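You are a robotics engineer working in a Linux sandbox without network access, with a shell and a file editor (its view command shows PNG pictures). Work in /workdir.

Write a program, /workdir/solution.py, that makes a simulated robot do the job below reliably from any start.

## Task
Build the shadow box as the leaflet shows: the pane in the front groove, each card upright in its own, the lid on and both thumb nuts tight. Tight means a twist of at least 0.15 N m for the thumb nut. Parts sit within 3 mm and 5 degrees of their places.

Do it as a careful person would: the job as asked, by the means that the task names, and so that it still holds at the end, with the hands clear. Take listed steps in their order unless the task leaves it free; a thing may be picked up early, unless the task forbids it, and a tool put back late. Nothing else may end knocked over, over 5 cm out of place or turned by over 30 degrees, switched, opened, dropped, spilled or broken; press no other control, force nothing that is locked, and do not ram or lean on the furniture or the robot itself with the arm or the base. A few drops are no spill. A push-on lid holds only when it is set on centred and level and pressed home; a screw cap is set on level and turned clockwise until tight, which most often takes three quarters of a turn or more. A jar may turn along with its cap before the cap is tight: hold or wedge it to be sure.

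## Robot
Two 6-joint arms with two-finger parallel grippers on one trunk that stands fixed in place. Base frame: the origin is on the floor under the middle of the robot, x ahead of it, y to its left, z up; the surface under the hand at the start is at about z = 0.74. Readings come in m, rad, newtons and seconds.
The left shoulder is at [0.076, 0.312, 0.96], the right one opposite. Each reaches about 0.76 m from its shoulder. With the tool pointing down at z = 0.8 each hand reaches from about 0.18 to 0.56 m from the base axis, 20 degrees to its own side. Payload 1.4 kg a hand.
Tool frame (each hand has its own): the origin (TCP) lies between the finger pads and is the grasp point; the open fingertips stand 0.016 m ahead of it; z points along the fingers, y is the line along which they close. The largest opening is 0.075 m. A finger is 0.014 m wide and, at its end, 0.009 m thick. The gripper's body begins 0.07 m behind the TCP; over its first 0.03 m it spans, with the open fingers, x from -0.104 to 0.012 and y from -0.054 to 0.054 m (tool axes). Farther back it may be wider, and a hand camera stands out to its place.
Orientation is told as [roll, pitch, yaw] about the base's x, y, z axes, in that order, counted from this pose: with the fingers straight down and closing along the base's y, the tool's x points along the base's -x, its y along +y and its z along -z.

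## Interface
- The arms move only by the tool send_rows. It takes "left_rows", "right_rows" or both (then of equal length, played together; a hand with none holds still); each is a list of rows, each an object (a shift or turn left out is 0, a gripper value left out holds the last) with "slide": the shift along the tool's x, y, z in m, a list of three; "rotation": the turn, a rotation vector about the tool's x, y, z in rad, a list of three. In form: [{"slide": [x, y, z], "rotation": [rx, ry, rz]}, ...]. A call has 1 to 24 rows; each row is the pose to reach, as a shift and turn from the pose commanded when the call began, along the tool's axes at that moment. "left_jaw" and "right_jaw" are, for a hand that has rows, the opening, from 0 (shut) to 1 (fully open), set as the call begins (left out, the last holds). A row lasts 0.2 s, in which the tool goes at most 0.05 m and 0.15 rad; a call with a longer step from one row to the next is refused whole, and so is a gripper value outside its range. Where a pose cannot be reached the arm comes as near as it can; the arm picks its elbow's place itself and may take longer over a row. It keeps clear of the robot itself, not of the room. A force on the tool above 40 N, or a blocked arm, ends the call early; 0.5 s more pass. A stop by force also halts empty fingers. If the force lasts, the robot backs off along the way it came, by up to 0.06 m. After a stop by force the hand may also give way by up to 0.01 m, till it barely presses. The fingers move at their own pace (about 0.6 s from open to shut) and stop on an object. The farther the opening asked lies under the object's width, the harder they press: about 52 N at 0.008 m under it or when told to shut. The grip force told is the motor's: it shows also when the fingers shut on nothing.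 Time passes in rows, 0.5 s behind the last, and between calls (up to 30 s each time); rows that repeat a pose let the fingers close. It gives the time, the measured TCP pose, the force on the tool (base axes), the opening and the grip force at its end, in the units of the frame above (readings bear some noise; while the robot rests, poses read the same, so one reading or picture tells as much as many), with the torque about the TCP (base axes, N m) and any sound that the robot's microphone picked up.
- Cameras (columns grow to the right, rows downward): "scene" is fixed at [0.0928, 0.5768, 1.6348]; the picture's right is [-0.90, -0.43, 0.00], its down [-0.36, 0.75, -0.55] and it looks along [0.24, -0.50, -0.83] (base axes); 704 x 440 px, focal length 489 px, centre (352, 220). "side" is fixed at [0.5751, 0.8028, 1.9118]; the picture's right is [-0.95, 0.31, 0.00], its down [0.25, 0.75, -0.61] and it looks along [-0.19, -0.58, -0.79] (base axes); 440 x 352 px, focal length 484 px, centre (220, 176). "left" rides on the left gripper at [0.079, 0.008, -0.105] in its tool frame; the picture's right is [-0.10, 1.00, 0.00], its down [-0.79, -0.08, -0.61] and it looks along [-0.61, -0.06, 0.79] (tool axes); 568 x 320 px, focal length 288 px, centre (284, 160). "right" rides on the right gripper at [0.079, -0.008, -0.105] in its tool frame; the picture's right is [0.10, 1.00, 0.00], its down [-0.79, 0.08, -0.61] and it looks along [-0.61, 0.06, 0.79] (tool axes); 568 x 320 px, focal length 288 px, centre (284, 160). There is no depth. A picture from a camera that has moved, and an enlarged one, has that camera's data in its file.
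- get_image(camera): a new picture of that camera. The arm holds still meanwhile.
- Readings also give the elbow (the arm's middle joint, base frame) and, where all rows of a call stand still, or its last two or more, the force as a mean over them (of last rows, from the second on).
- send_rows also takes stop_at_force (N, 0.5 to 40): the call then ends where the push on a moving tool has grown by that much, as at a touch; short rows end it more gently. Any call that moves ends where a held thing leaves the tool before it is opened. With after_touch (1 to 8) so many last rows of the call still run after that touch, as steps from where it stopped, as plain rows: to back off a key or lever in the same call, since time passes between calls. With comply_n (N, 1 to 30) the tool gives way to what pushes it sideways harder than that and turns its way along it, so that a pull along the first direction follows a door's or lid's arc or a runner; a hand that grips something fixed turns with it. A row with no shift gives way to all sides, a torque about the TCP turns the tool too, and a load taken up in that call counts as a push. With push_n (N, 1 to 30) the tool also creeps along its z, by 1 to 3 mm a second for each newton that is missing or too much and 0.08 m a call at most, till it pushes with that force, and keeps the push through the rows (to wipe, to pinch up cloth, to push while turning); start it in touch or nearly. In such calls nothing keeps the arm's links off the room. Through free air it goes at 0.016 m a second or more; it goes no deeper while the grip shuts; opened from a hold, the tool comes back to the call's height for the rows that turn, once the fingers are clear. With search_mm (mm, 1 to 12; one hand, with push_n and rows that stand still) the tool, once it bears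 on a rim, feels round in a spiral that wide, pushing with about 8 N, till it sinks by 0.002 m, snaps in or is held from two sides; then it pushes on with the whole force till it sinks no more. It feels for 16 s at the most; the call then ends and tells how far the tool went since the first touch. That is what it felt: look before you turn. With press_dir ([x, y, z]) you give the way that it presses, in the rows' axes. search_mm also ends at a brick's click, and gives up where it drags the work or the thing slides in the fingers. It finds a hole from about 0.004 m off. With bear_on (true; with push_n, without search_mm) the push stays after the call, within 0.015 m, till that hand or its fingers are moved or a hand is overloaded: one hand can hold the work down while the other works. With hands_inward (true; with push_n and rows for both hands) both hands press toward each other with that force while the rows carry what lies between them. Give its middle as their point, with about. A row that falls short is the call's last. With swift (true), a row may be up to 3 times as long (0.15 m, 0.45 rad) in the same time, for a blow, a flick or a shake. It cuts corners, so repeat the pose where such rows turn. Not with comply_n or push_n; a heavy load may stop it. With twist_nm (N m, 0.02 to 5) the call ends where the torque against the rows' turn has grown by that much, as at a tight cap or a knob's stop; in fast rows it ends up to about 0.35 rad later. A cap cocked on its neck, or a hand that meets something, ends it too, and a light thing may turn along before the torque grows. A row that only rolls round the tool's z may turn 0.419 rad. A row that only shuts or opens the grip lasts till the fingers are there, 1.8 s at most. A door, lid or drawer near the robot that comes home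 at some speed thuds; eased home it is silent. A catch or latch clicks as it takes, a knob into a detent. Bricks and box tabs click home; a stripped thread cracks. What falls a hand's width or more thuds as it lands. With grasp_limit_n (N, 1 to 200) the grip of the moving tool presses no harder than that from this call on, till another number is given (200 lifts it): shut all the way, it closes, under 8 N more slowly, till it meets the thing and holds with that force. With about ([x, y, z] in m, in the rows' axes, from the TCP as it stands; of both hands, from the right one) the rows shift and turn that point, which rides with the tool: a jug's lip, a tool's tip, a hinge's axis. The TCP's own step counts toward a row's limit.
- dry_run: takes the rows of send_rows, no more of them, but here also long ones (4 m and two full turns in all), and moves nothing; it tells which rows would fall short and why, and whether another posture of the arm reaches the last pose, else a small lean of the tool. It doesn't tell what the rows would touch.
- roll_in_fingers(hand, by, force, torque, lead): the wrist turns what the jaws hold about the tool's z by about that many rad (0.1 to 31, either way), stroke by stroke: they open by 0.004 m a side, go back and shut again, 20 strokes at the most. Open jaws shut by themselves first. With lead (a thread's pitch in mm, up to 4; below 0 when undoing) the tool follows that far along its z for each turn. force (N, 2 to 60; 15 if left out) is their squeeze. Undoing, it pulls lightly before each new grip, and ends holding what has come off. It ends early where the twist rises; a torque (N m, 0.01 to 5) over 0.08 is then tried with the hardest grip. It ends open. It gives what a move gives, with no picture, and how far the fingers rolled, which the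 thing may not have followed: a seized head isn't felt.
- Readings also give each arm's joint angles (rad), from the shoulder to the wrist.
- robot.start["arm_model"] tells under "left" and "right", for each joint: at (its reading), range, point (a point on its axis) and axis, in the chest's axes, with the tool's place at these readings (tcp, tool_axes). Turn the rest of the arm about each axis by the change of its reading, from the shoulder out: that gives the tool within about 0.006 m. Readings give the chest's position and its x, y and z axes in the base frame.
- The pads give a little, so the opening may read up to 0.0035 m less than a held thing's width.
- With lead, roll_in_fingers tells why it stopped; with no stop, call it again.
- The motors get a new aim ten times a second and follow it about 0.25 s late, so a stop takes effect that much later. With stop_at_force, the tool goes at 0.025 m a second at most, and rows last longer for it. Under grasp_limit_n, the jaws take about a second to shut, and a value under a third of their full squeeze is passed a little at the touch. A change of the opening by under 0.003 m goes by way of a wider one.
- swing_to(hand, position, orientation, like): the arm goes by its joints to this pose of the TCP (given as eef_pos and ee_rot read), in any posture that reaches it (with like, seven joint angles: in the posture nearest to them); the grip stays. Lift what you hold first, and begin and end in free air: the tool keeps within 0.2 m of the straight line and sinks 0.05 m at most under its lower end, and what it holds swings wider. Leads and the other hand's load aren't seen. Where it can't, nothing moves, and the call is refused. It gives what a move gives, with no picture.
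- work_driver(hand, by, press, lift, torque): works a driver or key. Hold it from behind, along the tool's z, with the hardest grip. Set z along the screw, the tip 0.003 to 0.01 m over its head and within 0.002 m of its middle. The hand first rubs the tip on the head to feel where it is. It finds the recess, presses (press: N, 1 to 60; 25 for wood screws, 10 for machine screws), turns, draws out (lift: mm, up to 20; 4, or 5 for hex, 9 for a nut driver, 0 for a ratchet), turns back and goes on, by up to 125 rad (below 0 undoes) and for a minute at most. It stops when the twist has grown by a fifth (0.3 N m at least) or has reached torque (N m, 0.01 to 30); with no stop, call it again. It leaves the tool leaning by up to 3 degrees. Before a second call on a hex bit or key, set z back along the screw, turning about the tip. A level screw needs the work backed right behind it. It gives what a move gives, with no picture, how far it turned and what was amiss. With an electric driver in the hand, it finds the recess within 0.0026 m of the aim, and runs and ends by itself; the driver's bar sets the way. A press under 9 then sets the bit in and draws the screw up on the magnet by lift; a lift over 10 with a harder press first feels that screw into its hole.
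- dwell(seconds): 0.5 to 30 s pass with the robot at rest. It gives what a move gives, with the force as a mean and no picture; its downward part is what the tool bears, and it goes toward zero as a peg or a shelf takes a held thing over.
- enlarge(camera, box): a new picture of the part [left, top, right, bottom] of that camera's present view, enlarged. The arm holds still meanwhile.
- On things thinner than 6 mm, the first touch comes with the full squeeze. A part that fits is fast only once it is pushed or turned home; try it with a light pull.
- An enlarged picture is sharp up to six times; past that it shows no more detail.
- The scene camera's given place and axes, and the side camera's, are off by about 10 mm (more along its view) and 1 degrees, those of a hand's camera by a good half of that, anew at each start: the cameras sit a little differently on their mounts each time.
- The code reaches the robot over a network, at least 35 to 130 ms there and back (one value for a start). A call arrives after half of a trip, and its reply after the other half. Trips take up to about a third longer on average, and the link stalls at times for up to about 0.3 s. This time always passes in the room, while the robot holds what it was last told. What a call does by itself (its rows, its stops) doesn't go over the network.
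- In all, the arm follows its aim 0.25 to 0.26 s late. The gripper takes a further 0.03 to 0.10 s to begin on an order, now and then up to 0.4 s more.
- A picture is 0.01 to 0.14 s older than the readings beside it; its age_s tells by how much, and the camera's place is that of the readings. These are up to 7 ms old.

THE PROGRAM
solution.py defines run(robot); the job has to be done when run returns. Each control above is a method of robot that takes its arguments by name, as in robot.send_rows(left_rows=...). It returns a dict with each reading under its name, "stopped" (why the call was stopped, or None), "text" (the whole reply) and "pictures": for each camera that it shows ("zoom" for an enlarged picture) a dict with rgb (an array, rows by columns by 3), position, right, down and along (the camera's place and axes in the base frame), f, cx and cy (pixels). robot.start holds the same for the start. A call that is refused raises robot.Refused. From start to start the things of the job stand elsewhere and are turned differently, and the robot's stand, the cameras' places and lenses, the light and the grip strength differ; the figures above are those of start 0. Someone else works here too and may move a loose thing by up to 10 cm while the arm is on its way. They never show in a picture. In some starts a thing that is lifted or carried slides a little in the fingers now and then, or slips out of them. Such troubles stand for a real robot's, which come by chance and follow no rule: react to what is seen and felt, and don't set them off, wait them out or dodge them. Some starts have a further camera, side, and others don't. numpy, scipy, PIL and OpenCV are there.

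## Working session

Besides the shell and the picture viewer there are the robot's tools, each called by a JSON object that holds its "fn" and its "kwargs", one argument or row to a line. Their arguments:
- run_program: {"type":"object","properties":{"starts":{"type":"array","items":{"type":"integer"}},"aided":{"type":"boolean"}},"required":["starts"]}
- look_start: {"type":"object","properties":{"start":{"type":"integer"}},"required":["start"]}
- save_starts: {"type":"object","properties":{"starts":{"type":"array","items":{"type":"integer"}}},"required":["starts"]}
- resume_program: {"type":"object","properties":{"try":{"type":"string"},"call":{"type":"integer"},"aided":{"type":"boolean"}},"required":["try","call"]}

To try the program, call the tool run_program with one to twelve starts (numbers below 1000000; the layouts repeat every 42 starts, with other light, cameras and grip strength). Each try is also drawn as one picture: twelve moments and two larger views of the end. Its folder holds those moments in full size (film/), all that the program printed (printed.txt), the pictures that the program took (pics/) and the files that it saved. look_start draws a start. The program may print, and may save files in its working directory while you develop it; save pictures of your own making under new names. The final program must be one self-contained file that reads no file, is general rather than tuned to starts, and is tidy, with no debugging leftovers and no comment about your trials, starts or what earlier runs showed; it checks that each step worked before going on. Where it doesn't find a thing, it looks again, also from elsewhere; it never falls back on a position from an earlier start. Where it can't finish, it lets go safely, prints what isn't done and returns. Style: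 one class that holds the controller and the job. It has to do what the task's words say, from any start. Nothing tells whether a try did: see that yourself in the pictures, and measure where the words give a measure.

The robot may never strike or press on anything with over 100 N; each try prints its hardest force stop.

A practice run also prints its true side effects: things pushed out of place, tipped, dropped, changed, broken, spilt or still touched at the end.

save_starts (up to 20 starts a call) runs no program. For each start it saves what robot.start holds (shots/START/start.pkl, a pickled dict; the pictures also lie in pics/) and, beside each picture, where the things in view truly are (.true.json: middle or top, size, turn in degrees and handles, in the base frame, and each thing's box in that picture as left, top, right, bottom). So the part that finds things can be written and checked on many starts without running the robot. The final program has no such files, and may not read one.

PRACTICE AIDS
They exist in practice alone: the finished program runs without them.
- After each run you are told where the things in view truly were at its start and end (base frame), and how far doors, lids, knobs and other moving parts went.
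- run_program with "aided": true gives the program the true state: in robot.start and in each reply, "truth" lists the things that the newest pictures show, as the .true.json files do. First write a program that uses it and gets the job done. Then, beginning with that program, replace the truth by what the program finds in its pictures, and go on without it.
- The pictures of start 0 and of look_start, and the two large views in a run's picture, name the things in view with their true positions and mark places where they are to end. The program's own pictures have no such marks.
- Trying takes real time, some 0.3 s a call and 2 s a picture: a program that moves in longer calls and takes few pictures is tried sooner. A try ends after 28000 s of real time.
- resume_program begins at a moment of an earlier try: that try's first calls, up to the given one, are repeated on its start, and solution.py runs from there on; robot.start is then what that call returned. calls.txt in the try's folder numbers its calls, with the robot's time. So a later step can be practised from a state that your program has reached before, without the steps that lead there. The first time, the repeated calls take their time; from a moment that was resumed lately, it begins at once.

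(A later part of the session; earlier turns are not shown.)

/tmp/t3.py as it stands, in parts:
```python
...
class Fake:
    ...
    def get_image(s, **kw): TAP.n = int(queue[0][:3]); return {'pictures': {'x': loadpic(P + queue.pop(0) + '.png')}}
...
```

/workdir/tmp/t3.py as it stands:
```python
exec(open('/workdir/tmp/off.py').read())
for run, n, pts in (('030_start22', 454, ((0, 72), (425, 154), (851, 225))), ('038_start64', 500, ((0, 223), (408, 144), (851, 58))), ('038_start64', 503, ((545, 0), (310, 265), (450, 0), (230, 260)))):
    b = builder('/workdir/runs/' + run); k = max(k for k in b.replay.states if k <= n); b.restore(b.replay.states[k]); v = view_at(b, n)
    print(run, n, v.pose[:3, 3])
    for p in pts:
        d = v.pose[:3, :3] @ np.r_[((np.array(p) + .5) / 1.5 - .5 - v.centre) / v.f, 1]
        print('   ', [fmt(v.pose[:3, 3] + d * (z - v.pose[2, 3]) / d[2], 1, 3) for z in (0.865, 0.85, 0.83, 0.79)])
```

```bash
cd /tmp/w && time python /tmp/t3.py 2>&1 | tail -60; cat /workdir/tmp/off.py
```

```text
104     0s   find box [103] share 0.05 n 21 [-0.6 1.3 -3.3][0.3 0.4 -2.5] 0.1s
104     0s   find box [103] share 0.75 n 392 [-43.8 14.5 -3.5][-0.3 1.1 -15.8] 0.3s
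104     0s   find box [104] share 0.67 n 182 [-41.0 20.7 -4.8][1.0 0.7 -15.5] 0.1s
104     0s   find left [104, 103] share 0.36 n 119 [3.5 -0.5 -0.3][-0.6 9.5 0.4] 0.1s
104     0s   find left [104, 103] share 0.59 n 192 [22.7 -0.3 -11.4][-0.5 9.8 -0.1] 0.8s
104     0s   ALIGN True [30.9 47.3 106.9][8.9 -3.4 1.2] 
104     0s    misfit [57.4 102.3 111.4] box [403.1 -66.5 737.6] 149.7 tool [416.0 -82.2 961.9]
112     0s   find box [111] share 0.65 n 167 [-4.2 -1.0 1.0][-1.5 0.2 -3.7] 0.1s
112     0s   find box [112] share 0.31 n 159 [-1.7 0.3 0.2][0.1 0.2 0.2] 0.1s
112     0s   find left [112, 111] share 0.55 n 163 [1.2 -0.3 0.4][0.4 -0.4 0.1] 0.2s
112     0s   ALIGN True [-5.0 -9.9 100.9][-1.3 0.2 -1.3] 
112     0s    misfit [12.5 100.6 101.2] box [404.0 -66.7 738.1] 149.8 tool [371.7 -100.9 959.1]
120     0s   find box [119] share 0.65 n 222 [-3.6 -1.0 0.4][-1.4 0.4 -4.3] 0.1s
120     0s   find box [120] share 0.28 n 121 [-0.4 1.1 -1.0][-0.1 0.2 -0.1] 0.1s
120     0s   find left [120, 119] share 0.49 n 159 [3.5 -0.3 1.4][0.1 0.1 -0.7] 0.3s
120     0s   ALIGN True [-2.4 1.4 101.3][0.1 0.1 -2.2] 
120     0s    misfit [4.8 101.2 101.4] box [404.6 -64.8 737.5] 150.1 tool [380.1 -92.5 960.1]
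127     0s   find box [126] share 0.73 n 275 [-4.2 0.8 0.8][-1.5 0.1 -4.6] 0.1s
127     0s   find box [127] share 0.16 n 60 [0.4 1.5 -0.6][-0.2 -0.0 -0.2] 0.1s
127     0s   find left [127, 126] share 0.53 n 174 [-0.7 -0.1 1.0][-0.1 -0.2 -0.0] 0.3s
127     0s   ALIGN True [2.7 3.1 106.9][0.3 -1.5 -1.9] 
127     0s    misfit [6.2 105.1 108.7] box [404.4 -65.7 737.6] 150.1 tool [382.1 -93.2 965.0]
131     0s   find box [130] share 0.65 n 213 [-3.4 0.2 1.0][-1.6 0.2 -4.4] 0.1s
131     0s   find box [131] share 0.30 n 128 [-0.7 2.5 -0.1][-0.2 0.1 -0.4] 0.1s
131     0s   find left [131, 130] share 0.55 n 162 [0.4 -0.1 1.3][-0.0 -0.0 -0.3] 0.2s
131     0s   ALIGN True [-0.0 -1.4 103.0][0.1 -0.5 -5.7] 
131     0s    misfit [8.4 102.4 103.6] box [404.8 -65.0 737.4] 150.1 tool [379.9 -95.6 960.8]
135     0s   find box [134] share 0.64 n 197 [-3.7 1.4 1.2][-1.3 0.2 -4.2] 0.1s
135     0s   find box [135] share 0.31 n 121 [-0.5 0.6 -0.6][-0.3 -0.1 -0.2] 0.1s
135     0s   find left [135, 134] share 0.50 n 145 [-2.5 -0.0 0.2][-0.2 6.7 0.4] 0.2s
135     0s   ALIGN True [-0.3 -2.3 96.3][0.5 4.2 -5.9] 
135     0s    misfit [9.4 91.2 101.5] box [404.6 -65.2 737.1] 150.0 tool [384.7 -100.6 951.7]
"""offline: rebuild builder + views from a run folder"""
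import sys, glob, json, pickle, os, time
import numpy as np, cv2
from PIL import Image
src = ''.join(open(f).read() for f in sorted(glob.glob('/workdir/src/*.py'))) + open('/workdir/tmp/debug.py').read()
open('/workdir/tmp/_built.py', 'w').write(src)
exec(compile(src, '/workdir/tmp/_built.py', 'exec'))
def loadpic(path):
    d = json.load(open(path[:-4] + '.json')); d['rgb'] = np.array(Image.open(path).convert('RGB')); return d
class Replay:
    Refused = Exception
    def __init__(s, run):
        s.run = run
        s.states, s.calls = pickle.load(open(run + '/dump.pkl', 'rb'))[:2]
        n = int(run.split('start')[-1])
        pics = sorted(glob.glob(run + '/pics/*.png'))
        s.pics = [p for p in pics if not os.path.basename(p).startswith('000_')]
        if os.path.exists(run + '/start.pkl'): s.start = pickle.load(open(run + '/start.pkl', 'rb'))
        else: s.start = pickle.load(open(f'/workdir/shots/{n}/start.pkl', 'rb'))
        s.shots = [c for c in s.calls if c[1] in ('get_image', 'enlarge')]
        s.pic_of = {c[0]: p for c, p in zip(s.shots[::-1], s.pics[::-1])}
        s.at = None
    def get_image(s, **kw):
        c = s.at; return {**c[3], 'pictures': {'x': loadpic(s.pic_of[c[0]])}}
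    enlarge = get_image
def builder(run):
    global TAP, T0
    r = Replay(run); TAP = Tap(r); T0 = time.time(); b = Debug(TAP); b.replay = r
    return b
def view_at(b, n):
    r = b.replay; c = [c for c in r.shots if c[0] == n][0]; r.at = c; b.now = ([r.start] + [x[3] for x in r.calls if x[0] < n and 'left_joint angles' in x[3]])[-1]; TAP.n = n - 1
    return b.look(c[2]['camera'])
def all_views(b, upto=10 ** 9):
    return [view_at(b, c[0]) for c in b.replay.shots if c[2]['camera'] in SIDE and c[0] <= upto]
def overlay(v, items, k=1.5):
    im = cv2.resize(np.clip(v.image, 0, 255).astype(np.uint8)[:, :, ::-1], None, fx=k, fy=k, interpolation=cv2.INTER_CUBIC)
    for shape, pose in items:
        e = visible_edges(v, shape, pose, v.arms + items, False, 900)
        for p, o in zip(e.pixels, e.border): cv2.circle(im, tuple(int(round(x * 16)) for x in ((p + .5) * k - .5)), 12, (0, 255, 0) if o else (255, 0, 255), -1, cv2.LINE_AA, 4)
    return im
def sheet(ims, cols, path='/workdir/tmp/a.png'):
    h, w = ims[0].shape[:2]; ims = [cv2.resize(i, (w, h)) for i in ims]
    ims = ims + [np.zeros_like(ims[0])] * (-len(ims) % cols)
    cv2.imwrite(path, np.vstack([np.hstack(ims[i:i + cols]) for i in range(0, len(ims), cols)]))
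def flush():
    print('\n'.join(LOG)); LOG.clear()
def calibrated(s, run=None):
    b = builder(run or f'/workdir/runs/009_start{s}'); views = all_views(b)[:12]
    b.restore(pickle.load(open(f'/workdir/tmp/cal{s}.pkl', 'rb'))); b.aim_views(views)
    TAP.truth = [t for c in b.replay.shots for t in c[3].get('truth', [])]
    return b, views
real	0m7.255s
user	0m7.173s
sys	0m0.260s
```

```bash
cd /workdir && cat src/e_vision.py src/d_zgrips.py
```

```text
# ---------------------------------------------------------------- pictures

def chroma(rgb):
    logs = np.log(np.asarray(rgb, np.float32) + 12)
    return logs[..., 0] - logs[..., 1], logs[..., 2] - logs[..., 1]


def white_balance(picture):
    """Channel gains that make the robot's dark parts grey."""
    rgb = cv2.blur(np.asarray(picture['rgb'], np.float32), (5, 5)).reshape(-1, 3)
    dark = rgb[(rgb.mean(1) > 25) & (rgb.mean(1) < 75) & (np.hypot(*chroma(rgb)) < 0.25)]
    return np.float32(np.median(dark[:, 1:2] / dark, axis=0)) if len(dark) > 100 else np.ones(3, np.float32)


def likeness(colour, rgb):
    """From 0 to 1: how well pixels suit a colour. An overexposed pixel may be further off in hue."""
    hue, leeway, palest, deepest, darkest, brightest = colour
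    red, blue = chroma(rgb)
    off = abs(wrap(np.degrees(np.arctan2(blue, red)) - hue, 360))
    depth, level, glare = np.hypot(red, blue), rgb.mean(-1), np.clip(rgb.max(-1) - 220, 0, 25)
    room = [(leeway + glare - off) / 6, (depth - palest * (1 - glare / 80)) / 0.05, (deepest - depth) / 0.05,
            (level - darkest) / 20, (brightest - level) / 20]
    return np.clip(np.min(room, axis=0) + 0.5, 0, 1)


def tinted(inner, outer):
    """From 0 to 1: how much the inner pixels look like the outer ones under the pale blue veil of a clear sheet."""
    veil = inner - 0.72 * outer
    level, blue = veil.mean(-1), veil[..., 1:].mean(-1) - veil[..., 0]
    room = [(level - 12) / 12, (95 - level) / 20, (blue - 2.5) / 4, (26 - blue) / 8]
    return np.clip(np.min(room, axis=0) + 0.5, 0, 1)


def camera_pose(picture):
    pose = shift(*picture['position'])
    pose[:3, :3] = Rotation.from_matrix(np.array([picture['right'], picture['down'], picture['along']]).T).as_matrix()
    return pose


def make_lens(picture, pose):
    return SimpleNamespace(pose=pose, f=picture['f'], centre=np.array([picture['cx'], picture['cy']]) - 0.5,
                           size=np.array(picture['rgb'].shape[1::-1]))


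def make_view(picture, pose, gains):
    """A picture with its lens, its camera's pose, and the things that may block its sight."""
    image = cv2.GaussianBlur(np.asarray(picture['rgb'], np.float32) * gains, (0, 0), 0.7)
    return SimpleNamespace(**vars(make_lens(picture, pose)), image=image, blockers=[], layers={})


def project(view, points):
    local = apply(inverse(view.pose), points)
    return local[..., :2] / np.maximum(local[..., 2:], 0.005) * view.f + view.centre


def in_frame(view, pixels, border=2):
    return ((pixels > border) & (pixels < view.size - 1 - border)).all(-1)


def sample(image, pixels):
    pixels = np.float32(pixels)
    return cv2.remap(image, pixels[..., 0], pixels[..., 1], cv2.INTER_LINEAR, borderMode=cv2.BORDER_REPLICATE)


def covered(view, things):
    """One where the opaque ones of these (shape, pose) lie in the picture, zero elsewhere."""
    mask = np.zeros(view.image.shape[:2], np.float32)
    for shape, pose in things:
        for solid in shape.solids if shape.opaque else ():
            if (apply(inverse(view.pose) @ pose, solid)[:, 2] > 0.005).all():
                cv2.fillConvexPoly(mask, cv2.convexHull(np.int32(project(view, apply(pose, solid)).round())), 1)
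    return mask


def colour_score(views, parts, poses, probes=48):
    """From 0 to 1 for each pose: how well the parts' colours fill their outlines and stay within them."""
    parts = [part for part in parts if part[0].opaque]
    within, around = np.zeros((2, len(poses), 2))
    for view in views:
        sight = 1 - covered(view, view.blockers)
        blur = 3 * MM * view.f / np.linalg.norm(poses[:, :3, 3].mean(0) - view.pose[:3, 3])
        cameras = np.float32((inverse(view.pose) @ poses)[:, :3])
        for shape, offset in parts:
            if shape.colour not in view.layers:
                view.layers[shape.colour] = cv2.GaussianBlur(likeness(shape.colour, view.image), (0, 0), blur)
            layers = np.pad(np.dstack([view.layers[shape.colour] * sight, sight]), ((1, 1), (1, 1), (0, 0)))
            points = apply(offset, np.vstack([shape.inside[:probes], shape.outside[::48 // probes]]))
            for batch in (slice(first, first + 20000) for first in range(0, len(poses), 20000)):
                local = cameras[batch] @ np.float32(np.c_[points, np.ones(len(points))].T)
                pixels = local[:, :2] * (view.f / np.maximum(local[:, 2:], 0.005))
                found = sample(layers, pixels.swapaxes(1, 2) + np.float32(view.centre + 1))
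                within[batch] += found[:, :probes].sum(1)
                around[batch] += found[:, probes:].sum(1)
    return within[:, 0] / (within[:, 1] + 0.4 * probes * len(parts) + 1e-9) * (1 - around[:, 0] / (around[:, 1] + 1))


def likely_poses(views, parts, poses, count):
    """The poses with the best colour scores; no two alike."""
    if len(poses) > 4000:
        poses = poses[np.argsort(-colour_score(views, parts, poses, 8))[:max(4000, len(poses) // 25)]]
    score, best = colour_score(views, parts, poses), []
    while len(best) < count and score.max() > 0:
        best.append(poses[score.argmax()])
        near = np.linalg.norm(poses[:, :3, 3] - best[-1][:3, 3], axis=1) < 20 * MM
        score[near & (poses[:, :3, 0] @ best[-1][:3, 0] > 0.94)] = -1
    return best


def visible_edges(view, shape, pose, blockers, rough=False, limit=600):
    """The shape's edge points that the view shows (rough: on its silhouette), with their outward normals."""
    eye = view.pose[:3, 3]
    sight = apply(inverse(pose), eye) - shape.points
    faces = [(normals * sight).sum(1) > 0 for normals in (shape.first, shape.second)]
    outline = faces[0] != faces[1]
    index = np.flatnonzero(outline | (faces[0] & shape.sharp))
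    index = index[in_frame(view, project(view, apply(pose, shape.points[index])))]
    points = shape.points[index]
    pixels = project(view, apply(pose, points))
    tangent = project(view, apply(pose, points + MM * shape.along[index])) - pixels
    normal = tangent[:, ::-1] * [1, -1] / np.maximum(np.linalg.norm(tangent, axis=1), 1e-9)[:, None]
    outward = project(view, apply(pose, points + MM * (shape.first + shape.second)[index])) - pixels
    normal *= np.where((outward * normal).sum(1) < 0, -1, 1)[:, None]
    column, row = np.clip(pixels + 2.5 * normal, 0, view.size - 1).round().astype(int).T
    border = outline[index] & (covered(view, [(shape, pose)])[row, column] == 0)
    keep = np.flatnonzero(border | (not rough))
    for other, where in blockers:
        keep = keep[~hidden_by(other, where, eye, apply(pose, points[keep]))]
    if len(keep) > limit:
        keep = keep[np.linspace(0, len(keep) - 1, limit).astype(int)]
    return SimpleNamespace(points=points[keep], pixels=pixels[keep], normal=normal[keep], border=border[keep],
                           outline=outline[index][keep], length=np.linalg.norm(tangent[keep], axis=1))


def edge_candidates(view, shape, edges, reach):
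    """For each edge point, offsets along its normal and how clear an edge of the shape lies there."""
    offsets = np.arange(-reach - 2.5, reach + 2.6, 0.5)
    line = edges.pixels[:, None] + offsets[None, :, None] * edges.normal[:, None]
    tangent = (edges.normal[:, ::-1] * [1, -1])[:, None]
    colours = sum(sample(view.image, line + k * tangent) for k in (-2, -1, 0, 1, 2)) / 5
    level = np.sqrt(colours[:, 1:-1].mean(-1) + 20) / 11
    slope = np.linalg.norm(colours[:, 2:] - colours[:, :-2], axis=-1) / level
    before, peak, after = slope[:, 3:-5], slope[:, 4:-4], slope[:, 5:-3]
    offsets = offsets[5:-5] + 0.25 * np.clip((before - after) / np.minimum(before + after - 2 * peak, -1e-6), -1, 1)
    if shape.opaque:
        alike = likeness(shape.colour, colours)
        inner, outer = np.maximum(alike[:, :-10], alike[:, 2:-8]), alike[:, 10:]
        suits = np.where(edges.outline[:, None], inner, np.minimum(inner, outer))
        suits = np.where(edges.border[:, None], inner * (1 - 0.75 * np.minimum(outer, alike[:, 8:-2])), suits)
    else:
        suits = np.where(edges.outline[:, None], tinted(colours[:, :-10], colours[:, 10:]), 0.5)
    clear = np.clip((peak - 1.5) / 5, 0, 1) * (peak > before) * (peak >= after) * suits
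    return offsets, clear * (1 + 0.25 * np.log1p(peak / 10))


def fit(views, parts, pose, sigma, reaches=(6, 4, 3, 2), prior=None):
    """Moves the pose of a rigid group of (shape, offset) till its edges lie on those in the views.

    sigma: how far it may stray from the prior, along and about its own axes. reaches: how far
    edges are sought in each round, in pixels. Gives the pose, the share of the visible edge
    points that are matched, their number, and how firmly the pose is held (as a matrix root).
    """
    prior = pose if prior is None else prior
    stiffness = np.diag(1 / np.square(sigma))
    for reach in reaches:
        sets, placed = [], [(shape, pose @ offset) for shape, offset in parts]
        for view, (shape, offset) in itertools.product(views, parts):
            edges = visible_edges(view, shape, pose @ offset, view.blockers + placed, reach > 3)
            if len(edges.points) > 3:
                edges.points = apply(offset, edges.points)
                sets.append((view, edges, *edge_candidates(view, shape, edges, reach)))
        if not sets:
            return SimpleNamespace(pose=pose, share=0.0, count=0, firm=np.sqrt(stiffness))
        for width in (0.7 * reach, 0.45 * reach, 0.3 * reach):
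            normal_matrix, pull, matched = stiffness.copy(), stiffness @ step_between(pose, prior), []
            for view, edges, offsets, clear in sets:
                local = apply(inverse(view.pose) @ pose, edges.points)
                moved = ((project(view, apply(pose, edges.points)) - edges.pixels) * edges.normal).sum(1)
                miss = offsets - moved[:, None]
                merit = clear / (1 + np.square(miss / width)) ** 2
                best = merit.argmax(1)[:, None]
                weight, error = (np.take_along_axis(a, best, 1)[:, 0] for a in (merit, miss))
                slope = np.c_[edges.normal, -(edges.normal * local[:, :2]).sum(1) / local[:, 2]] * view.f / local[:, 2:]
                slope = slope @ view.pose[:3, :3].T @ pose[:3, :3]
                rows = np.c_[slope, np.cross(edges.points, slope)]
                weight = weight / (2.0 * width) ** 2
                normal_matrix += rows.T @ (rows * weight[:, None])
                pull += rows.T @ (error * weight)
                matched.append((np.minimum(clear, 1) * np.exp(-0.5 * np.square(miss / 0.8))).max(1))
            pose = pose @ step_pose(np.linalg.solve(normal_matrix, pull))
    matched = np.concatenate(matched)
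    spread = np.linalg.inv(normal_matrix) + np.diag(np.square([0.15 * MM] * 3 + [0.08 * DEG] * 3))
    return SimpleNamespace(pose=pose, share=matched.mean(), count=matched.sum(),
                           firm=np.linalg.inv(np.linalg.cholesky(spread)))


def reconcile(near, far):
    """The poses of two things that best suit their fits in two views; the far camera may be anywhere."""
    fits = [*near, *far]

    def poses(x):
        first, second, third = (found.pose @ step_pose(step) for found, step in zip(fits, x.reshape(3, 6)))
        return first, second, third, third @ inverse(first) @ second

    def misses(x):
        return np.concatenate([found.firm @ step_between(found.pose, pose) for found, pose in zip(fits, poses(x))])

    return poses(least_squares(misses, np.zeros(18), x_scale=MM).x)[:2]


def best_of(fits):
    return max(fits, key=lambda found: found.count * found.share)


def clearly_better(found, other):
    """The first of two fits, unless the other one matches clearly more edges."""
    return other if other.count > 1.12 * found.count + 10 else found


def trusted(found, strict=True):
    """Whether enough edges match. Fewer do for a clear thing, or one whose shape is only roughly known."""
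    return bool(found.share > (0.33 if strict else 0.2) and found.count > 18)


# ---------------------------------------------------------------- grips and seats

WIDEST, FINGERTIP = 75 * MM, 16 * MM


def pinches(walls, top, depth, spots, tilts):
    """Tool poses that pinch the top of walls which run along their x, each with how awkward it is."""
    wall, spot, flip, tilt = grid(range(len(walls)), np.array(spots) * MM, (0, np.pi), np.array(tilts) * DEG).T
    tips = walls[wall.astype(int)] @ shift(spot, 0, (top - depth) * MM) @ turn(z=flip) @ DOWN @ turn(y=tilt)
    return tips @ shift(z=-FINGERTIP), 20 * spot ** 2 + 0.09 * (tilt / abs(tilt).max()) ** 2


def clear_of(shape, grips, opening):
    """Those of the grips whose open fingers do not meet the shape."""
    free = depth_in(shape, apply(grips[0], finger_balls(opening * MM, 5 * MM)[:, :3])).max(1) < -3 * MM
    return grips[0][free], grips[1][free]


def make_kind(grips, widths, opening, seats=None, moves=None):
    """How a kind of thing is gripped, what the jaws then read, its seats in the box and its moves there."""
    return SimpleNamespace(grips=grips[0], awkward=grips[1], widths=np.array(widths) * MM, opening=opening * MM,
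                           seats=seats, moves=moves)


SHEET_DEPTH, SHEET_DROP, SHEET_HOVER = 14.0, 17.0, 122.0
THREAD_START, PITCH, NUT_JAWS = 6.0, 1 * MM, 40 * MM
TILTS, NUT_TILTS = (-42, -30, -20, -10, 0, 12), (0, 10, 17, 23, -13)
BOX_BOUNDS = SHAPES['box'].low, SHAPES['box'].high + [0, 0, (STUD_TOP - BOX_TOP) * MM]
BOX_WALLS = np.array([shift(y=53 * MM), *(FACINGS @ shift(77 * MM) @ turn(z=np.pi / 2))])
ROLLS = turn(z=np.arange(0, 360, 20) * DEG)
ON_NUT = shift(z=6.5 * MM + FINGERTIP) @ DOWN
ON_STUDS = shift(np.array([[-STUD_X], [STUD_X]]) * MM, 0, (BOX_TOP + LID_THICK) * MM)
SHEET_GRIPS = pinches(SAME[None], SHEET_HIGH, SHEET_DEPTH, (-50, -25, 0, 25, 50), TILTS)
HOLDER_GRIPS = pinches(IN_SLOTS[:3], SHEET_HIGH, 20, (-30, 0, 30), TILTS)
BOX_GRIPS = clear_of(SHAPES['box'], pinches(BOX_WALLS, BOX_TOP, 25, (-35, 0, 35), TILTS), 50)
LID_GRIPS = pinches(turn(z=np.pi / 2)[None], LID_TOP, 16, (0,), TILTS)
NUT_GRIPS = pinches(ROLLS[:len(ROLLS) // 2], NUT_HIGH, 10.5, (0,), NUT_TILTS)
# Grips across a tipped nut's disc, with the hand facing either way: from leaning with the nut to leaning against it.
LEANS = np.array([(30, 15, 0, -20, -42), (42, 20, 0, -15, -30)]) * DEG
LEANING_GRIPS = turn(y=LEANS) @ FACINGS[:, None] @ DOWN @ shift(z=3 * MM - FINGERTIP)
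SHEET_MOVES = shift(z=np.array([SHEET_DROP, SHEET_HOVER]) * MM)
NUT_AIMS = shift(*ring(2, 0, sides=6).T * MM)
NUT_MOVES = np.array([turn(z=-0.6), turn(z=0.6), shift(z=0.03)])
KINDS = {
    **{name: make_kind(SHEET_GRIPS, (0.9, 4.5), 28, shift(0, groove * MM, BOX_FLOOR * MM) @ FACINGS, SHEET_MOVES)
       for name, groove in zip(SHEETS, GROOVES)},
    **dict.fromkeys(NUTS, make_kind(NUT_GRIPS, (21, 28), 44, (ON_STUDS @ ROLLS).reshape(-1, 4, 4), NUT_MOVES)),
    **dict.fromkeys(HOLDERS, make_kind(HOLDER_GRIPS, (0.9, 4.5), 28)),
    'box': make_kind(BOX_GRIPS, (3, 27), 50),
    'lid': make_kind(LID_GRIPS, (12, 18), 44, shift(z=BOX_TOP * MM) @ FACINGS, shift(z=np.array([0, 0.035]))),
}
```

```bash
cd /workdir && ls runs/061_start595/pics/*.png | head -70 | xargs -n1 basename | tr '\n' ' '; echo; sed -n 1,84p runs/061_start595/calls.txt | awk '{printf "%s:%s:%s ", $1,$2,$4}'; echo; cat runs/061_start595/printed.txt | head; ls runs/061_start595
```

```text
000_left.png 000_right.png 000_scene.png 000_side.png 003_left.png 007_right.png 010_left.png 014_right.png 020_left.png 023_left.png 027_left.png 030_left.png 034_left.png 039_right.png 042_right.png 046_right.png 049_right.png 053_right.png 056_right.png 069_right.png 072_right.png 087_right.png 090_left.png 103_zoom.png 104_left.png 111_zoom.png 112_left.png 119_zoom.png 120_left.png 126_zoom.png 127_left.png 130_zoom.png 131_left.png 134_zoom.png 135_left.png 138_right.png 143_zoom.png 144_left.png 146_right.png 150_zoom.png 151_left.png 158_zoom.png 159_left.png 163_zoom.png 164_left.png 166_zoom.png 167_left.png 170_zoom.png 171_left.png 175_zoom.png 176_left.png 180_right.png 192_zoom.png 193_right.png 198_zoom.png 200_right.png 206_zoom.png 207_right.png 209_zoom.png 210_right.png 212_zoom.png 213_right.png 218_zoom.png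 219_right.png 221_left.png 231_zoom.png 232_left.png 236_zoom.png 237_left.png 244_zoom.png 
1:2.4:send_rows 2:3.2:send_rows 3:3.3:get_image 4:4.9:send_rows 5:5.7:send_rows 6:5.8:get_image 7:7.5:send_rows 8:8.3:send_rows 9:8.4:get_image 10:10.1:send_rows 11:10.9:send_rows 12:11.0:get_image 13:16.8:send_rows 14:22.0:send_rows 15:22.9:send_rows 16:23.0:get_image 17:25.8:send_rows 18:26.6:send_rows 19:26.7:get_image 20:31.1:send_rows 21:31.9:send_rows 22:32.0:get_image 23:34.6:send_rows 24:35.4:send_rows 25:35.5:get_image 26:37.4:send_rows 27:38.2:send_rows 28:38.3:get_image 29:42.0:send_rows 30:44.7:send_rows 31:45.5:send_rows 32:45.6:get_image 33:48.1:send_rows 34:48.9:send_rows 35:49.0:get_image 36:51.8:send_rows 37:52.6:send_rows 38:52.7:get_image 39:54.4:send_rows 40:55.2:send_rows 41:55.3:get_image 42:57.4:send_rows 43:58.2:send_rows 44:58.3:get_image 45:92.9:send_rows 46:93.0:get_image 47:95.2:send_rows 48:96.8:send_rows 49:98.2:send_rows 50:99.0:send_rows 51:100.5:send_rows 52:101.3:send_rows 53:102.1:send_rows 54:103.0:send_rows 55:104.4:send_rows 56:105.8:send_rows 57:105.9:get_image 58:119.7:send_rows 59:119.8:get_image 60:122.0:send_rows 61:123.7:send_rows 62:125.1:send_rows 63:126.7:send_rows 64:131.1:send_rows 65:132.0:send_rows 66:132.9:send_rows 67:133.7:send_rows 68:134.5:send_rows 69:136.2:send_rows 70:137.6:send_rows 71:139.0:send_rows 72:139.1:get_image 73:143.7:send_rows 74:143.8:get_image 75:146.2:send_rows 76:148.0:send_rows 77:149.4:send_rows 78:151.9:send_rows 79:154.3:send_rows 80:155.8:send_rows 81:159.5:send_rows 82:164.8:send_rows 83:170.2:send_rows 84:171.0:send_rows 
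Stopped: the box was not found again. Not done: mountain, hill, village, fir, snow, pane, lid, first nut, second nut.
calls.txt
film
film.png
pics
printed.txt
solution.py
```

```bash
cd /workdir && ls runs/062_start595/pics/*.png | head -50 | xargs -n1 basename | tr '\n' ' '; echo; grep -n -v "find " runs/062_start595/log.txt | sed -n 1,90p | cut -c1-200
```

```text
000_left.png 000_right.png 000_scene.png 000_side.png 003_left.png 007_right.png 010_left.png 014_right.png 020_left.png 023_left.png 027_left.png 030_left.png 034_left.png 039_right.png 042_right.png 046_right.png 049_right.png 053_right.png 054_scene.png 057_right.png 070_right.png 073_right.png 092_right.png 094_left.png 106_zoom.png 107_left.png 112_zoom.png 113_left.png 115_zoom.png 116_left.png 119_zoom.png 120_left.png 124_zoom.png 125_left.png 
1: 44    57s cal 10 of 14 [-1.9 1.4 -0.4 4.6 -0.1 -4.0] [-1.0 0.1 0.4 1.4 -4.7 1.4]
4: 44    57s cal 11 of 14 [-1.9 1.1 0.3 4.4 -0.2 -3.7] [-0.7 0.3 0.1 1.6 -4.6 1.3]
6: 44    57s   SEEK village holder True
8: 44    57s   SEEK pane holder True
10: 44    57s   SEEK lid True
12: 44    57s   SEEK first nut True
14: 44    57s   SEEK second nut True
15: 45    57s box [0.404 -0.067 0.740] 108 err [-10.3 9.4 2.0] 1.3 tilt 0 ['studs']
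16: 45    57s village holder [0.498 0.231 0.737] -63 err [-18.8 13.2 -3.1] 1.5 tilt 0 ['village', 'snow', 'mountain', 'backing']
17: 45    57s pane holder [0.500 -0.305 0.738] -95 err [-5.2 10.8 -2.3] 0.8 tilt 0 ['pane', 'fir', 'hill', 'sky']
18: 45    57s lid [0.317 0.147 0.744] 91 err [-20.4 9.2 4.2] 1.3 tilt 0 []
19: 45    57s first nut [0.360 -0.261 0.741] 4 err [-7.0 7.3 0.6] -66.0 tilt 0 []
20: 45    57s second nut [0.292 -0.224 0.741] -2 err [-7.9 6.7 0.9] -56.2 tilt 0 []
21: 45    57s leaflet [0.676 -0.125 0.740] -93  []
22: 45    57s wall -0.4900000000000001
23: 45    57s ==  survey real 90s cpu 49s
24: 45    57s ==  before backing real 90s cpu 49s
25: 45    57s SHOVE pane holder [-3.0 -27.9 0.0][0.0 0.0 -5.0]
26: 45    57s GRASP pane holder right [0 24 102] tilt -0
27: 46    94s     travel r [0.524 -0.307 0.895] left [-1.5 0.8 -1.1] room 0.24 free 37 w 28.0
29: 48    96s     slide r [-1.0 1.2 -30.2] left [-0.4 -0.5 1.1][0.4 -0.4 -0.3] F [1.2 -0.3 1.1] w 28.0
30: 49    98s     slide r [0.6 0.4 -25.1] left [-0.8 0.1 1.3][0.0 -0.1 -0.4] F [0.0 -0.1 1.2] w 28.0
31: 50    99s   grasped True w 1.6
32: 51   100s     slide r [0.0 0.0 0.0] left [0.8 -0.7 -0.1][0.1 -0.0 0.1] F [2.8 0.5 3.4] w 1.6
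33: 52   102s     slide r [-26.9 1.4 -0.3] left [0.3 9.1 0.2][-1.9 0.2 1.2] F [3.7 -0.5 2.0] w 1.6
34: 53   102s     slide r [-9.0 1.1 -0.5] left [0.5 7.8 -0.2][-1.6 0.2 1.0] F [3.1 -0.8 2.3] w 1.6
35: 54   103s     slide r [-7.8 0.7 -0.1] left [-0.1 2.4 0.2][-0.8 0.1 0.2] F [-0.5 -1.0 1.2] w 1.6
36: 55   104s     slide r [0.0 0.0 0.0] left [-0.7 0.5 0.4][-0.2 -0.1 -0.1] F [4.0 -0.7 3.2] w 1.6
37: 57   107s     slide r [0.0 0.0 60.0] left [-0.6 -4.9 -3.4][1.1 -0.0 -0.5] F [-0.2 0.1 -0.4] w 27.9
39: 58   107s   shoved, off [0.9 7.3 0.5][-0.3 0.8 0.6] err [-5.6 11.8 0.5] 1.4 tilt 0
40: 58   107s SHOVE box [39.0 33.1 0.0][0.0 0.0 56.7]
41: 58   107s GRASP box right [-77 0 110] tilt -0
42: 59   122s     travel r [0.428 -0.140 0.905] left [3.2 -0.2 -0.7] room 0.29 free 22 w 49.9
44: 61   124s     slide r [3.2 -1.2 -31.4] left [-1.7 -0.8 2.1][-0.1 -0.5 -0.6] F [-1.6 0.5 1.4] w 49.9
45: 62   126s     slide r [1.8 -0.2 -26.2] left [-0.6 -0.9 2.0][-0.1 -0.4 -0.6] F [0.5 0.6 0.5] w 49.9
46: 63   126s     slide r [0.8 -0.7 -2.0] left [-1.5 -0.0 -2.0][-0.0 -0.3 -0.3] F [2.3 0.6 -0.3] w 49.9
47: 64   127s     slide r [1.4 0.4 2.0] left [-0.2 0.3 -1.2][0.0 -0.1 -0.3] F [-1.1 1.8 -0.8] w 49.9
48: 65   129s   grasped True w 24.3
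49: 66   130s     slide r [0.0 0.0 26.0] left [5.2 7.5 -9.9][-2.7 1.1 0.1] F [-0.1 0.9 -12.0] w 24.3
50: 68   137s     slide r [-0.2 86.3 10.5] left [6.9 8.1 -3.9][-2.1 1.4 -0.2] F [-3.7 -3.3 -10.9] w 24.3
51: 69   137s     slide r [-9.8 -4.6 3.4] left [6.0 6.5 -3.2][-1.7 1.4 -0.1] F [2.5 2.5 -10.0] w 24.3
52: 70   138s     slide r [-7.9 -4.1 2.9] left [4.5 4.4 -1.1][-1.0 0.9 -0.0] F [-0.9 -1.3 -10.7] w 24.3
53: 71   139s     slide r [-5.4 -3.2 0.9] left [2.0 2.3 -2.6][-0.7 0.6 -0.0] F [5.4 4.6 -10.5] w 24.3
54: 72   140s     slide r [-2.8 -1.3 2.5] left [3.2 2.2 0.2][-0.8 0.7 0.1] F [-1.3 -1.1 -11.8] w 24.3
55: 73   142s     slide r [0.0 0.0 -26.0] left [0.6 1.4 5.2][-0.0 0.2 0.1] F [6.9 2.8 -1.4] w 24.3
56: 75   145s     slide r [0.0 0.0 57.5] left [-5.8 -8.4 4.7][1.8 -1.2 0.4] F [0.8 -0.6 0.4] w 50.4
58: 76   145s   shoved, off [-7.9 -6.1 2.6][-0.3 -0.5 0.3] err [-10.4 10.4 4.6] 1.3 tilt 0
59: 76   145s GRASP backing left [-30 0 101] tilt -20
60: 77   149s     travel l [0.549 0.292 0.898] left [0.8 -0.4 -2.7] room 0.34 free 43 w 28.3
62: 79   152s     slide l [2.8 1.5 -35.2] left [0.8 0.5 1.6][-0.0 -0.0 0.5] F [-5.6 0.5 -0.2] w 28.3
63: 80   154s     slide l [0.3 0.4 -25.8] left [0.7 0.4 1.2][-0.1 -0.1 0.4] F [0.0 0.2 0.6] w 28.3
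64: 81   155s   grasped True w 1.2
65: 82   158s     slide l [-20.8 0.3 130.0] left [1.7 -5.3 -0.4][1.3 0.6 -0.5] F [-6.4 -0.8 -1.9] w 1.2
66: 83   162s     travel r [0.305 -0.288 1.290] left [5.0 -1.6 5.1] room 0.14 free 100 w 75.0
67: 84   167s     travel l [0.331 -0.071 0.994] left [3.2 -2.4 2.1] room 0.25 free 29 w 1.2
68: 85   172s     travel r [0.224 -0.208 1.039] left [4.6 -0.4 -1.8] room 0.26 free 37 w 75.0
72: 88   173s   ALIGN True [-6.6 2.0 133.3][1.3 1.4 -0.4] mid believed [-5.4 0.9 133.3] true [-6.8 0.5 133.0] tilt 2
73: 89   176s     slide l [4.0 -1.3 -29.1] left [-2.9 -0.8 -1.8][0.6 -0.8 -0.3] F [1.9 -3.3 -0.3] w 1.2
74: 90   176s     slide l [1.9 -1.4 2.7] left [-1.6 -0.1 -0.7][0.2 -0.3 -0.2] F [1.4 -2.3 0.8] w 1.2
75: 91   177s     slide l [1.2 -0.4 1.2] left [-0.7 0.6 -0.5][0.1 -0.2 -0.1] F [-1.5 3.1 -1.9] w 1.2
76: 92   178s     slide l [0.6 0.4 0.7] left [-0.2 0.8 -0.1][0.0 -0.1 -0.1] F [-1.3 1.4 -0.7] w 1.2
80: 94   178s   ALIGN True [-1.4 -1.1 106.0][0.2 0.3 -0.2] mid believed [-1.1 -1.2 106.0] true [-1.2 -1.0 106.0] tilt 0
81: 95   180s     slide l [1.1 0.8 -18.2] left [-0.6 -0.5 -0.4][0.2 -0.3 -0.0] F [1.5 -2.6 0.2] w 1.2
85: 97   180s   ALIGN True [-0.3 0.5 86.1][-0.1 0.6 0.4] mid believed [0.2 0.6 86.1] true [-0.5 0.2 86.0] tilt 0
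86: 98   183s     slide l [-0.9 -0.5 -31.4] left [-0.1 -0.7 -0.4][-0.0 -0.0 0.5] F [2.4 -3.7 1.0] w 1.2
90:100   183s   ALIGN True [0.6 0.3 54.4][-0.2 0.0 0.2] mid believed [0.6 0.4 54.4] true [0.5 0.5 54.0] tilt 1
91:101   186s     slide l [-0.7 -0.5 -32.4] left [0.9 -0.1 3.1][-0.3 0.2 0.3] F [-0.8 1.6 0.9] w 1.2
92:103   189s     slide l [0.0 0.0 60.0] left [1.2 0.1 -1.9][-0.3 0.4 -0.0] F [-1.8 1.8 -0.6] w 16.5
99:105   189s   INSPECT backing [0.4 -0.2 0.3] true [0.7 -0.4 0.0] yaw -16.0 tilt 0 box [0.38, -0.047] 164.0
100:105   189s DONE
101:105   189s end real 181s cpu 73s
```

```bash
cd /workdir && cat > solution.py <<'E'
def run(robot):
    s = robot.start
    print('stopped:', s.get('stopped'))
    print(s['text'][:1500])
    for t in s.get('truth', []):
        print(str(t)[:200])
    robot.get_image(camera='scene')
E
```

```text
(no output)
```

{"fn": "resume_program", "kwargs": {
  "try": "061_start595",
  "call": 79
}}

```text
start 595: the program ran to its end; ended at 155 s after 1 calls; force stops 0; side effects: sb glow is still touched; picture: runs/063_start595/film.png
truly, at the start (base frame, m): box frame middle [0.414, -0.076, 0.808], turned 107.0 degrees; front pane middle [0.434, -0.308, 0.796], turned -96.0 degrees; snow card middle [0.496, 0.207, 0.796], turned -64.0 degrees; fir card middle [0.481, -0.313, 0.796], turned -96.0 degrees; village card middle [0.453, 0.186, 0.796], turned -64.0 degrees; hill card middle [0.529, -0.318, 0.796], turned -96.0 degrees; mountain card middle [0.539, 0.228, 0.796], turned -64.0 degrees; sky card middle [0.577, -0.323, 0.796], turned -96.0 degrees; backing card middle [0.582, 0.249, 0.796], turned -64.0 degrees; frame lid middle [0.337, 0.138, 0.753], turned -90.0 degrees; thumb nut middle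 [0.3, -0.231, 0.747], turned 54.0 degrees; thumb nut middle [0.367, -0.268, 0.747], turned 70.0 degrees; ribbon reel middle [0.385, 0.505, 0.749], turned -80.0 degrees; red mailer right inner wall middle [0.393, 0.635, 0.741], turned to -0.0 degrees (shut 90.0, open 0.0); red mailer right wall top middle [0.393, 0.665, 0.741], turned to -0.0 degrees (shut 90.0, open 0.0); red mailer right front ear middle [0.315, 0.704, 0.741], turned to -0.0 degrees (shut 90.0, open 0.0)
truly, at the end (base frame, m): box frame middle [0.418, -0.072, 0.808], turned 149.0 degrees; front pane middle [0.411, -0.303, 0.796], turned -100.0 degrees; snow card middle [0.496, 0.207, 0.796], turned -64.0 degrees; fir card middle [0.458, -0.311, 0.796], turned -100.0 degrees; village card middle [0.452, 0.186, 0.796], turned -64.0 degrees; hill card middle [0.505, -0.321, 0.796], turned -100.0 degrees; mountain card middle [0.539, 0.228, 0.796], turned -64.0 degrees; sky card middle [0.553, -0.328, 0.796], turned -100.0 degrees; backing card middle [0.607, 0.248, 0.927], turned -64.0 degrees; frame lid middle [0.337, 0.138, 0.753], turned -90.0 degrees; thumb nut middle [0.3, -0.231, 0.747], turned 54.0 degrees; thumb nut middle [0.367, -0.268, 0.747], turned 70.0 degrees; card holder middle [0.517, 0.217, 0.754], turned -64.0 degrees; ribbon reel middle [0.385, 0.505, 0.749], turned -80.0 degrees
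truly, parts that move: red mailer right inner wall turns from 90 (shut) to 0 (open) degrees: -0 at the start, -0 to -0 on the way, -0 at the end; red mailer right wall top turns from 90 (shut) to 0 (open) degrees: -0 at the start, -0 to -0 on the way, -0 at the end; red mailer right front ear turns from 90 (shut) to 0 (open) degrees: -0 at the start, -0 to -0 on the way, -0 at the end
stopped: None
t: 155.1
left_eef_pos: [0.6054, 0.2544, 0.9931]
left_ee_rot: [0.18, -0.621, -1.178]
left_ft_force: [-2.6, -0.9, -3.0]
left_wrist_torque: [0.02, -0.53, -0.01]
left_grip_width: 0.0015
left_finger_force: 50.2
left_joint angles: [0.003, 0.934, 0.0, 0.464, 1.295, 1.093, -1.007]
left_elbow: [0.2919, 0.2998, 1.1158]
right_eef_pos: [0.3022, -0.2977, 1.2929]
right_ee_rot: [0.002, -1.06, 0.011]
right_ft_force: [0.6, 1.1, 0.0]
right_wrist_torque: [-0.02, 0.01, 0.0]
right_grip_width: 0.0751
right_finger_force: 0.1
right_joint angles: [0.007, -0.243, 0.0, 0.88, 1.445, 1.566, -0.002]
right_elbow: [0.0162, -0.2985, 1.2125]
right joints allow a turn about the tool's z of: [2.094, -2.094]
chest position: [0.0, 0.0, 0.96]
chest axes: [[1.0, 0.0, 0.0], [0.0, 1.0, 0.0], [0.0, 0.0, 1.0]]
```

{"fn": "resume_program", "kwargs": {
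  "try": "061_start595",
  "call": 80
}}

```text
start 595: the program ran to its end; ended at 157 s after 1 calls; force stops 0; side effects: sb glow is still touched; picture: runs/064_start595/film.png
truly, at the start (base frame, m): box frame middle [0.414, -0.076, 0.808], turned 107.0 degrees; front pane middle [0.434, -0.308, 0.796], turned -96.0 degrees; snow card middle [0.496, 0.207, 0.796], turned -64.0 degrees; fir card middle [0.481, -0.313, 0.796], turned -96.0 degrees; village card middle [0.453, 0.186, 0.796], turned -64.0 degrees; hill card middle [0.529, -0.318, 0.796], turned -96.0 degrees; mountain card middle [0.539, 0.228, 0.796], turned -64.0 degrees; sky card middle [0.577, -0.323, 0.796], turned -96.0 degrees; backing card middle [0.582, 0.249, 0.796], turned -64.0 degrees; frame lid middle [0.337, 0.138, 0.753], turned -90.0 degrees; thumb nut middle [0.3, -0.231, 0.747], turned 54.0 degrees; thumb nut middle [0.367, -0.268, 0.747], turned 70.0 degrees; ribbon reel middle [0.385, 0.505, 0.749], turned -80.0 degrees; red mailer right inner wall middle [0.393, 0.635, 0.741], turned to -0.0 degrees (shut 90.0, open 0.0); red mailer right wall top middle [0.393, 0.665, 0.741], turned to -0.0 degrees (shut 90.0, open 0.0); red mailer right front ear middle [0.315, 0.704, 0.741], turned to -0.0 degrees (shut 90.0, open 0.0)
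truly, at the end (base frame, m): box frame middle [0.418, -0.072, 0.808], turned 149.0 degrees; front pane middle [0.411, -0.303, 0.796], turned -100.0 degrees; snow card middle [0.496, 0.207, 0.796], turned -64.0 degrees; fir card middle [0.458, -0.311, 0.796], turned -100.0 degrees; village card middle [0.452, 0.186, 0.796], turned -64.0 degrees; hill card middle [0.505, -0.321, 0.796], turned -100.0 degrees; mountain card middle [0.539, 0.228, 0.796], turned -64.0 degrees; sky card middle [0.553, -0.328, 0.796], turned -100.0 degrees; backing card middle [0.607, 0.248, 0.927], turned -64.0 degrees; frame lid middle [0.337, 0.138, 0.753], turned -90.0 degrees; thumb nut middle [0.3, -0.231, 0.747], turned 54.0 degrees; thumb nut middle [0.367, -0.268, 0.747], turned 70.0 degrees; card holder middle [0.517, 0.217, 0.754], turned -64.0 degrees; ribbon reel middle [0.385, 0.505, 0.749], turned -80.0 degrees
truly, parts that move: red mailer right inner wall turns from 90 (shut) to 0 (open) degrees: -0 at the start, -0 to -0 on the way, -0 at the end; red mailer right wall top turns from 90 (shut) to 0 (open) degrees: -0 at the start, -0 to -0 on the way, -0 at the end; red mailer right front ear turns from 90 (shut) to 0 (open) degrees: -0 at the start, -0 to -0 on the way, -0 at the end
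stopped: None
t: 156.6
left_eef_pos: [0.6055, 0.2546, 0.993]
left_ee_rot: [0.18, -0.621, -1.178]
left_ft_force: [-4.3, -1.0, -3.7]
left_wrist_torque: [0.02, -0.55, -0.01]
left_grip_width: 0.0015
left_finger_force: 50.2
left_joint angles: [0.003, 0.934, 0.0, 0.464, 1.295, 1.093, -1.007]
left_elbow: [0.2919, 0.2998, 1.1158]
right_eef_pos: [0.3386, -0.2754, 1.2735]
right_ee_rot: [-0.082, -0.974, 0.185]
right_ft_force: [1.0, 0.7, 2.0]
right_wrist_torque: [0.03, 0.05, -0.01]
right_grip_width: 0.0751
right_finger_force: 0.1
right_joint angles: [0.105, -0.126, 0.0, 0.855, 1.436, 1.587, -0.045]
right_elbow: [0.0462, -0.2995, 1.2185]
right joints allow a turn about the tool's z of: [2.269, -2.094]
chest position: [0.0, 0.0, 0.96]
chest axes: [[1.0, 0.0, 0.0], [0.0, 1.0, 0.0], [0.0, 0.0, 1.0]]
```

{"fn": "resume_program", "kwargs": {
  "try": "061_start595",
  "call": 81
}}

```text
start 595: the program ran to its end; ended at 160 s after 1 calls; force stops 0; side effects: sb glow is still touched; picture: runs/065_start595/film.png
truly, at the start (base frame, m): box frame middle [0.414, -0.076, 0.808], turned 107.0 degrees; front pane middle [0.434, -0.308, 0.796], turned -96.0 degrees; snow card middle [0.496, 0.207, 0.796], turned -64.0 degrees; fir card middle [0.481, -0.313, 0.796], turned -96.0 degrees; village card middle [0.453, 0.186, 0.796], turned -64.0 degrees; hill card middle [0.529, -0.318, 0.796], turned -96.0 degrees; mountain card middle [0.539, 0.228, 0.796], turned -64.0 degrees; sky card middle [0.577, -0.323, 0.796], turned -96.0 degrees; backing card middle [0.582, 0.249, 0.796], turned -64.0 degrees; frame lid middle [0.337, 0.138, 0.753], turned -90.0 degrees; thumb nut middle [0.3, -0.231, 0.747], turned 54.0 degrees; thumb nut middle [0.367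, -0.268, 0.747], turned 70.0 degrees; ribbon reel middle [0.385, 0.505, 0.749], turned -80.0 degrees; red mailer right inner wall middle [0.393, 0.635, 0.741], turned to -0.0 degrees (shut 90.0, open 0.0); red mailer right wall top middle [0.393, 0.665, 0.741], turned to -0.0 degrees (shut 90.0, open 0.0); red mailer right front ear middle [0.315, 0.704, 0.741], turned to -0.0 degrees (shut 90.0, open 0.0)
truly, at the end (base frame, m): box frame middle [0.418, -0.072, 0.808], turned 149.0 degrees; front pane middle [0.411, -0.303, 0.796], turned -100.0 degrees; snow card middle [0.496, 0.207, 0.796], turned -64.0 degrees; fir card middle [0.458, -0.311, 0.796], turned -100.0 degrees; village card middle [0.452, 0.186, 0.796], turned -64.0 degrees; hill card middle [0.505, -0.321, 0.796], turned -100.0 degrees; mountain card middle [0.539, 0.228, 0.796], turned -64.0 degrees; sky card middle [0.553, -0.328, 0.796], turned -100.0 degrees; backing card middle [0.607, 0.248, 0.927], turned -64.0 degrees; frame lid middle [0.337, 0.138, 0.753], turned -90.0 degrees; thumb nut middle [0.3, -0.231, 0.747], turned 54.0 degrees; thumb nut middle [0.367, -0.268, 0.747], turned 70.0 degrees; card holder middle [0.517, 0.217, 0.754], turned -64.0 degrees; ribbon reel middle [0.385, 0.505, 0.749], turned -80.0 degrees
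truly, parts that move: red mailer right inner wall turns from 90 (shut) to 0 (open) degrees: -0 at the start, -0 to -0 on the way, -0 at the end; red mailer right wall top turns from 90 (shut) to 0 (open) degrees: -0 at the start, -0 to -0 on the way, -0 at the end; red mailer right front ear turns from 90 (shut) to 0 (open) degrees: -0 at the start, -0 to -0 on the way, -0 at the end
stopped: None
t: 159.4
left_eef_pos: [0.6056, 0.2545, 0.9929]
left_ee_rot: [0.18, -0.623, -1.178]
left_ft_force: [-4.9, -1.0, -3.8]
left_wrist_torque: [0.02, -0.55, -0.02]
left_grip_width: 0.0015
left_finger_force: 50.2
left_joint angles: [0.003, 0.934, 0.0, 0.464, 1.293, 1.093, -1.005]
left_elbow: [0.2919, 0.2998, 1.1158]
right_eef_pos: [0.2211, -0.3477, 1.3675]
right_ee_rot: [1.023, -1.389, -1.22]
right_ft_force: [0.8, 1.0, -0.7]
right_wrist_torque: [-0.01, 0.02, -0.04]
right_grip_width: 0.0751
right_finger_force: 0.1
right_joint angles: [-1.515, -0.396, 0.0, 0.782, 1.553, 0.264, -0.202]
right_elbow: [0.0542, -0.2165, 1.2005]
right hand out of reach, approached as far as the arm can: row 6 (row 6: joint 4 at its end (1 is at the shoulder); short by 0.027 m and 0.087 rad)
right joints allow a turn about the tool's z of: [0.175, -0.349]
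chest position: [0.0, 0.0001, 0.96]
chest axes: [[1.0, 0.0, 0.0], [0.0, 1.0, -0.0001], [0.0, 0.0001, 1.0]]
```

{"fn": "resume_program", "kwargs": {
  "try": "061_start595",
  "call": 82
}}

```text
start 595: the program ran to its end; ended at 165 s after 1 calls; force stops 0; side effects: sb glow is still touched; picture: runs/066_start595/film.png
truly, at the start (base frame, m): box frame middle [0.414, -0.076, 0.808], turned 107.0 degrees; front pane middle [0.434, -0.308, 0.796], turned -96.0 degrees; snow card middle [0.496, 0.207, 0.796], turned -64.0 degrees; fir card middle [0.481, -0.313, 0.796], turned -96.0 degrees; village card middle [0.453, 0.186, 0.796], turned -64.0 degrees; hill card middle [0.529, -0.318, 0.796], turned -96.0 degrees; mountain card middle [0.539, 0.228, 0.796], turned -64.0 degrees; sky card middle [0.577, -0.323, 0.796], turned -96.0 degrees; backing card middle [0.582, 0.249, 0.796], turned -64.0 degrees; frame lid middle [0.337, 0.138, 0.753], turned -90.0 degrees; thumb nut middle [0.3, -0.231, 0.747], turned 54.0 degrees; thumb nut middle [0.367, -0.268, 0.747], turned 70.0 degrees; ribbon reel middle [0.385, 0.505, 0.749], turned -80.0 degrees; red mailer right inner wall middle [0.393, 0.635, 0.741], turned to -0.0 degrees (shut 90.0, open 0.0); red mailer right wall top middle [0.393, 0.665, 0.741], turned to -0.0 degrees (shut 90.0, open 0.0); red mailer right front ear middle [0.315, 0.704, 0.741], turned to -0.0 degrees (shut 90.0, open 0.0)
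truly, at the end (base frame, m): box frame middle [0.418, -0.072, 0.808], turned 149.0 degrees; front pane middle [0.411, -0.303, 0.796], turned -100.0 degrees; snow card middle [0.496, 0.207, 0.796], turned -64.0 degrees; fir card middle [0.458, -0.311, 0.796], turned -100.0 degrees; village card middle [0.452, 0.186, 0.796], turned -64.0 degrees; hill card middle [0.505, -0.321, 0.796], turned -100.0 degrees; mountain card middle [0.539, 0.228, 0.796], turned -64.0 degrees; sky card middle [0.553, -0.328, 0.796], turned -100.0 degrees; backing card middle [0.386, -0.104, 0.935], turned -32.0 degrees; frame lid middle [0.337, 0.138, 0.753], turned -90.0 degrees; thumb nut middle [0.3, -0.231, 0.747], turned 54.0 degrees; thumb nut middle [0.367, -0.268, 0.747], turned 70.0 degrees; card holder middle [0.482, -0.315, 0.754], turned -100.0 degrees; card holder middle [0.517, 0.217, 0.754], turned -64.0 degrees; shadow box leaflet middle [0.777, -0.149, 0.873], turned -94.0 degrees
truly, parts that move: red mailer right inner wall turns from 90 (shut) to 0 (open) degrees: -0 at the start, -0 to -0 on the way, -0 at the end; red mailer right wall top turns from 90 (shut) to 0 (open) degrees: -0 at the start, -0 to -0 on the way, -0 at the end; red mailer right front ear turns from 90 (shut) to 0 (open) degrees: -0 at the start, -0 to -0 on the way, -0 at the end
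stopped: None
t: 164.4
left_eef_pos: [0.3736, -0.1192, 1.0039]
left_ee_rot: [-0.059, -0.56, -0.48]
left_ft_force: [3.8, -5.1, 1.1]
left_wrist_torque: [0.04, 0.0, -0.05]
left_grip_width: 0.0015
left_finger_force: 50.2
left_joint angles: [0.956, 0.721, 0.0, 0.794, 1.093, 1.763, 0.407]
left_elbow: [0.1719, 0.1418, 1.1568]
right_eef_pos: [0.2216, -0.3493, 1.3673]
right_ee_rot: [1.025, -1.384, -1.225]
right_ft_force: [0.1, 0.3, 0.0]
right_wrist_torque: [0.02, 0.01, 0.02]
right_grip_width: 0.0751
right_finger_force: 0.1
right_joint angles: [-1.491, -0.405, 0.0, 0.805, 1.518, 0.29, -0.173]
right_elbow: [0.0522, -0.2145, 1.1995]
left joints allow a turn about the tool's z of: [2.443, -1.571]
chest position: [0.0, 0.0, 0.96]
chest axes: [[1.0, 0.0, 0.0], [0.0, 1.0, 0.0], [0.0, 0.0, 1.0]]
```

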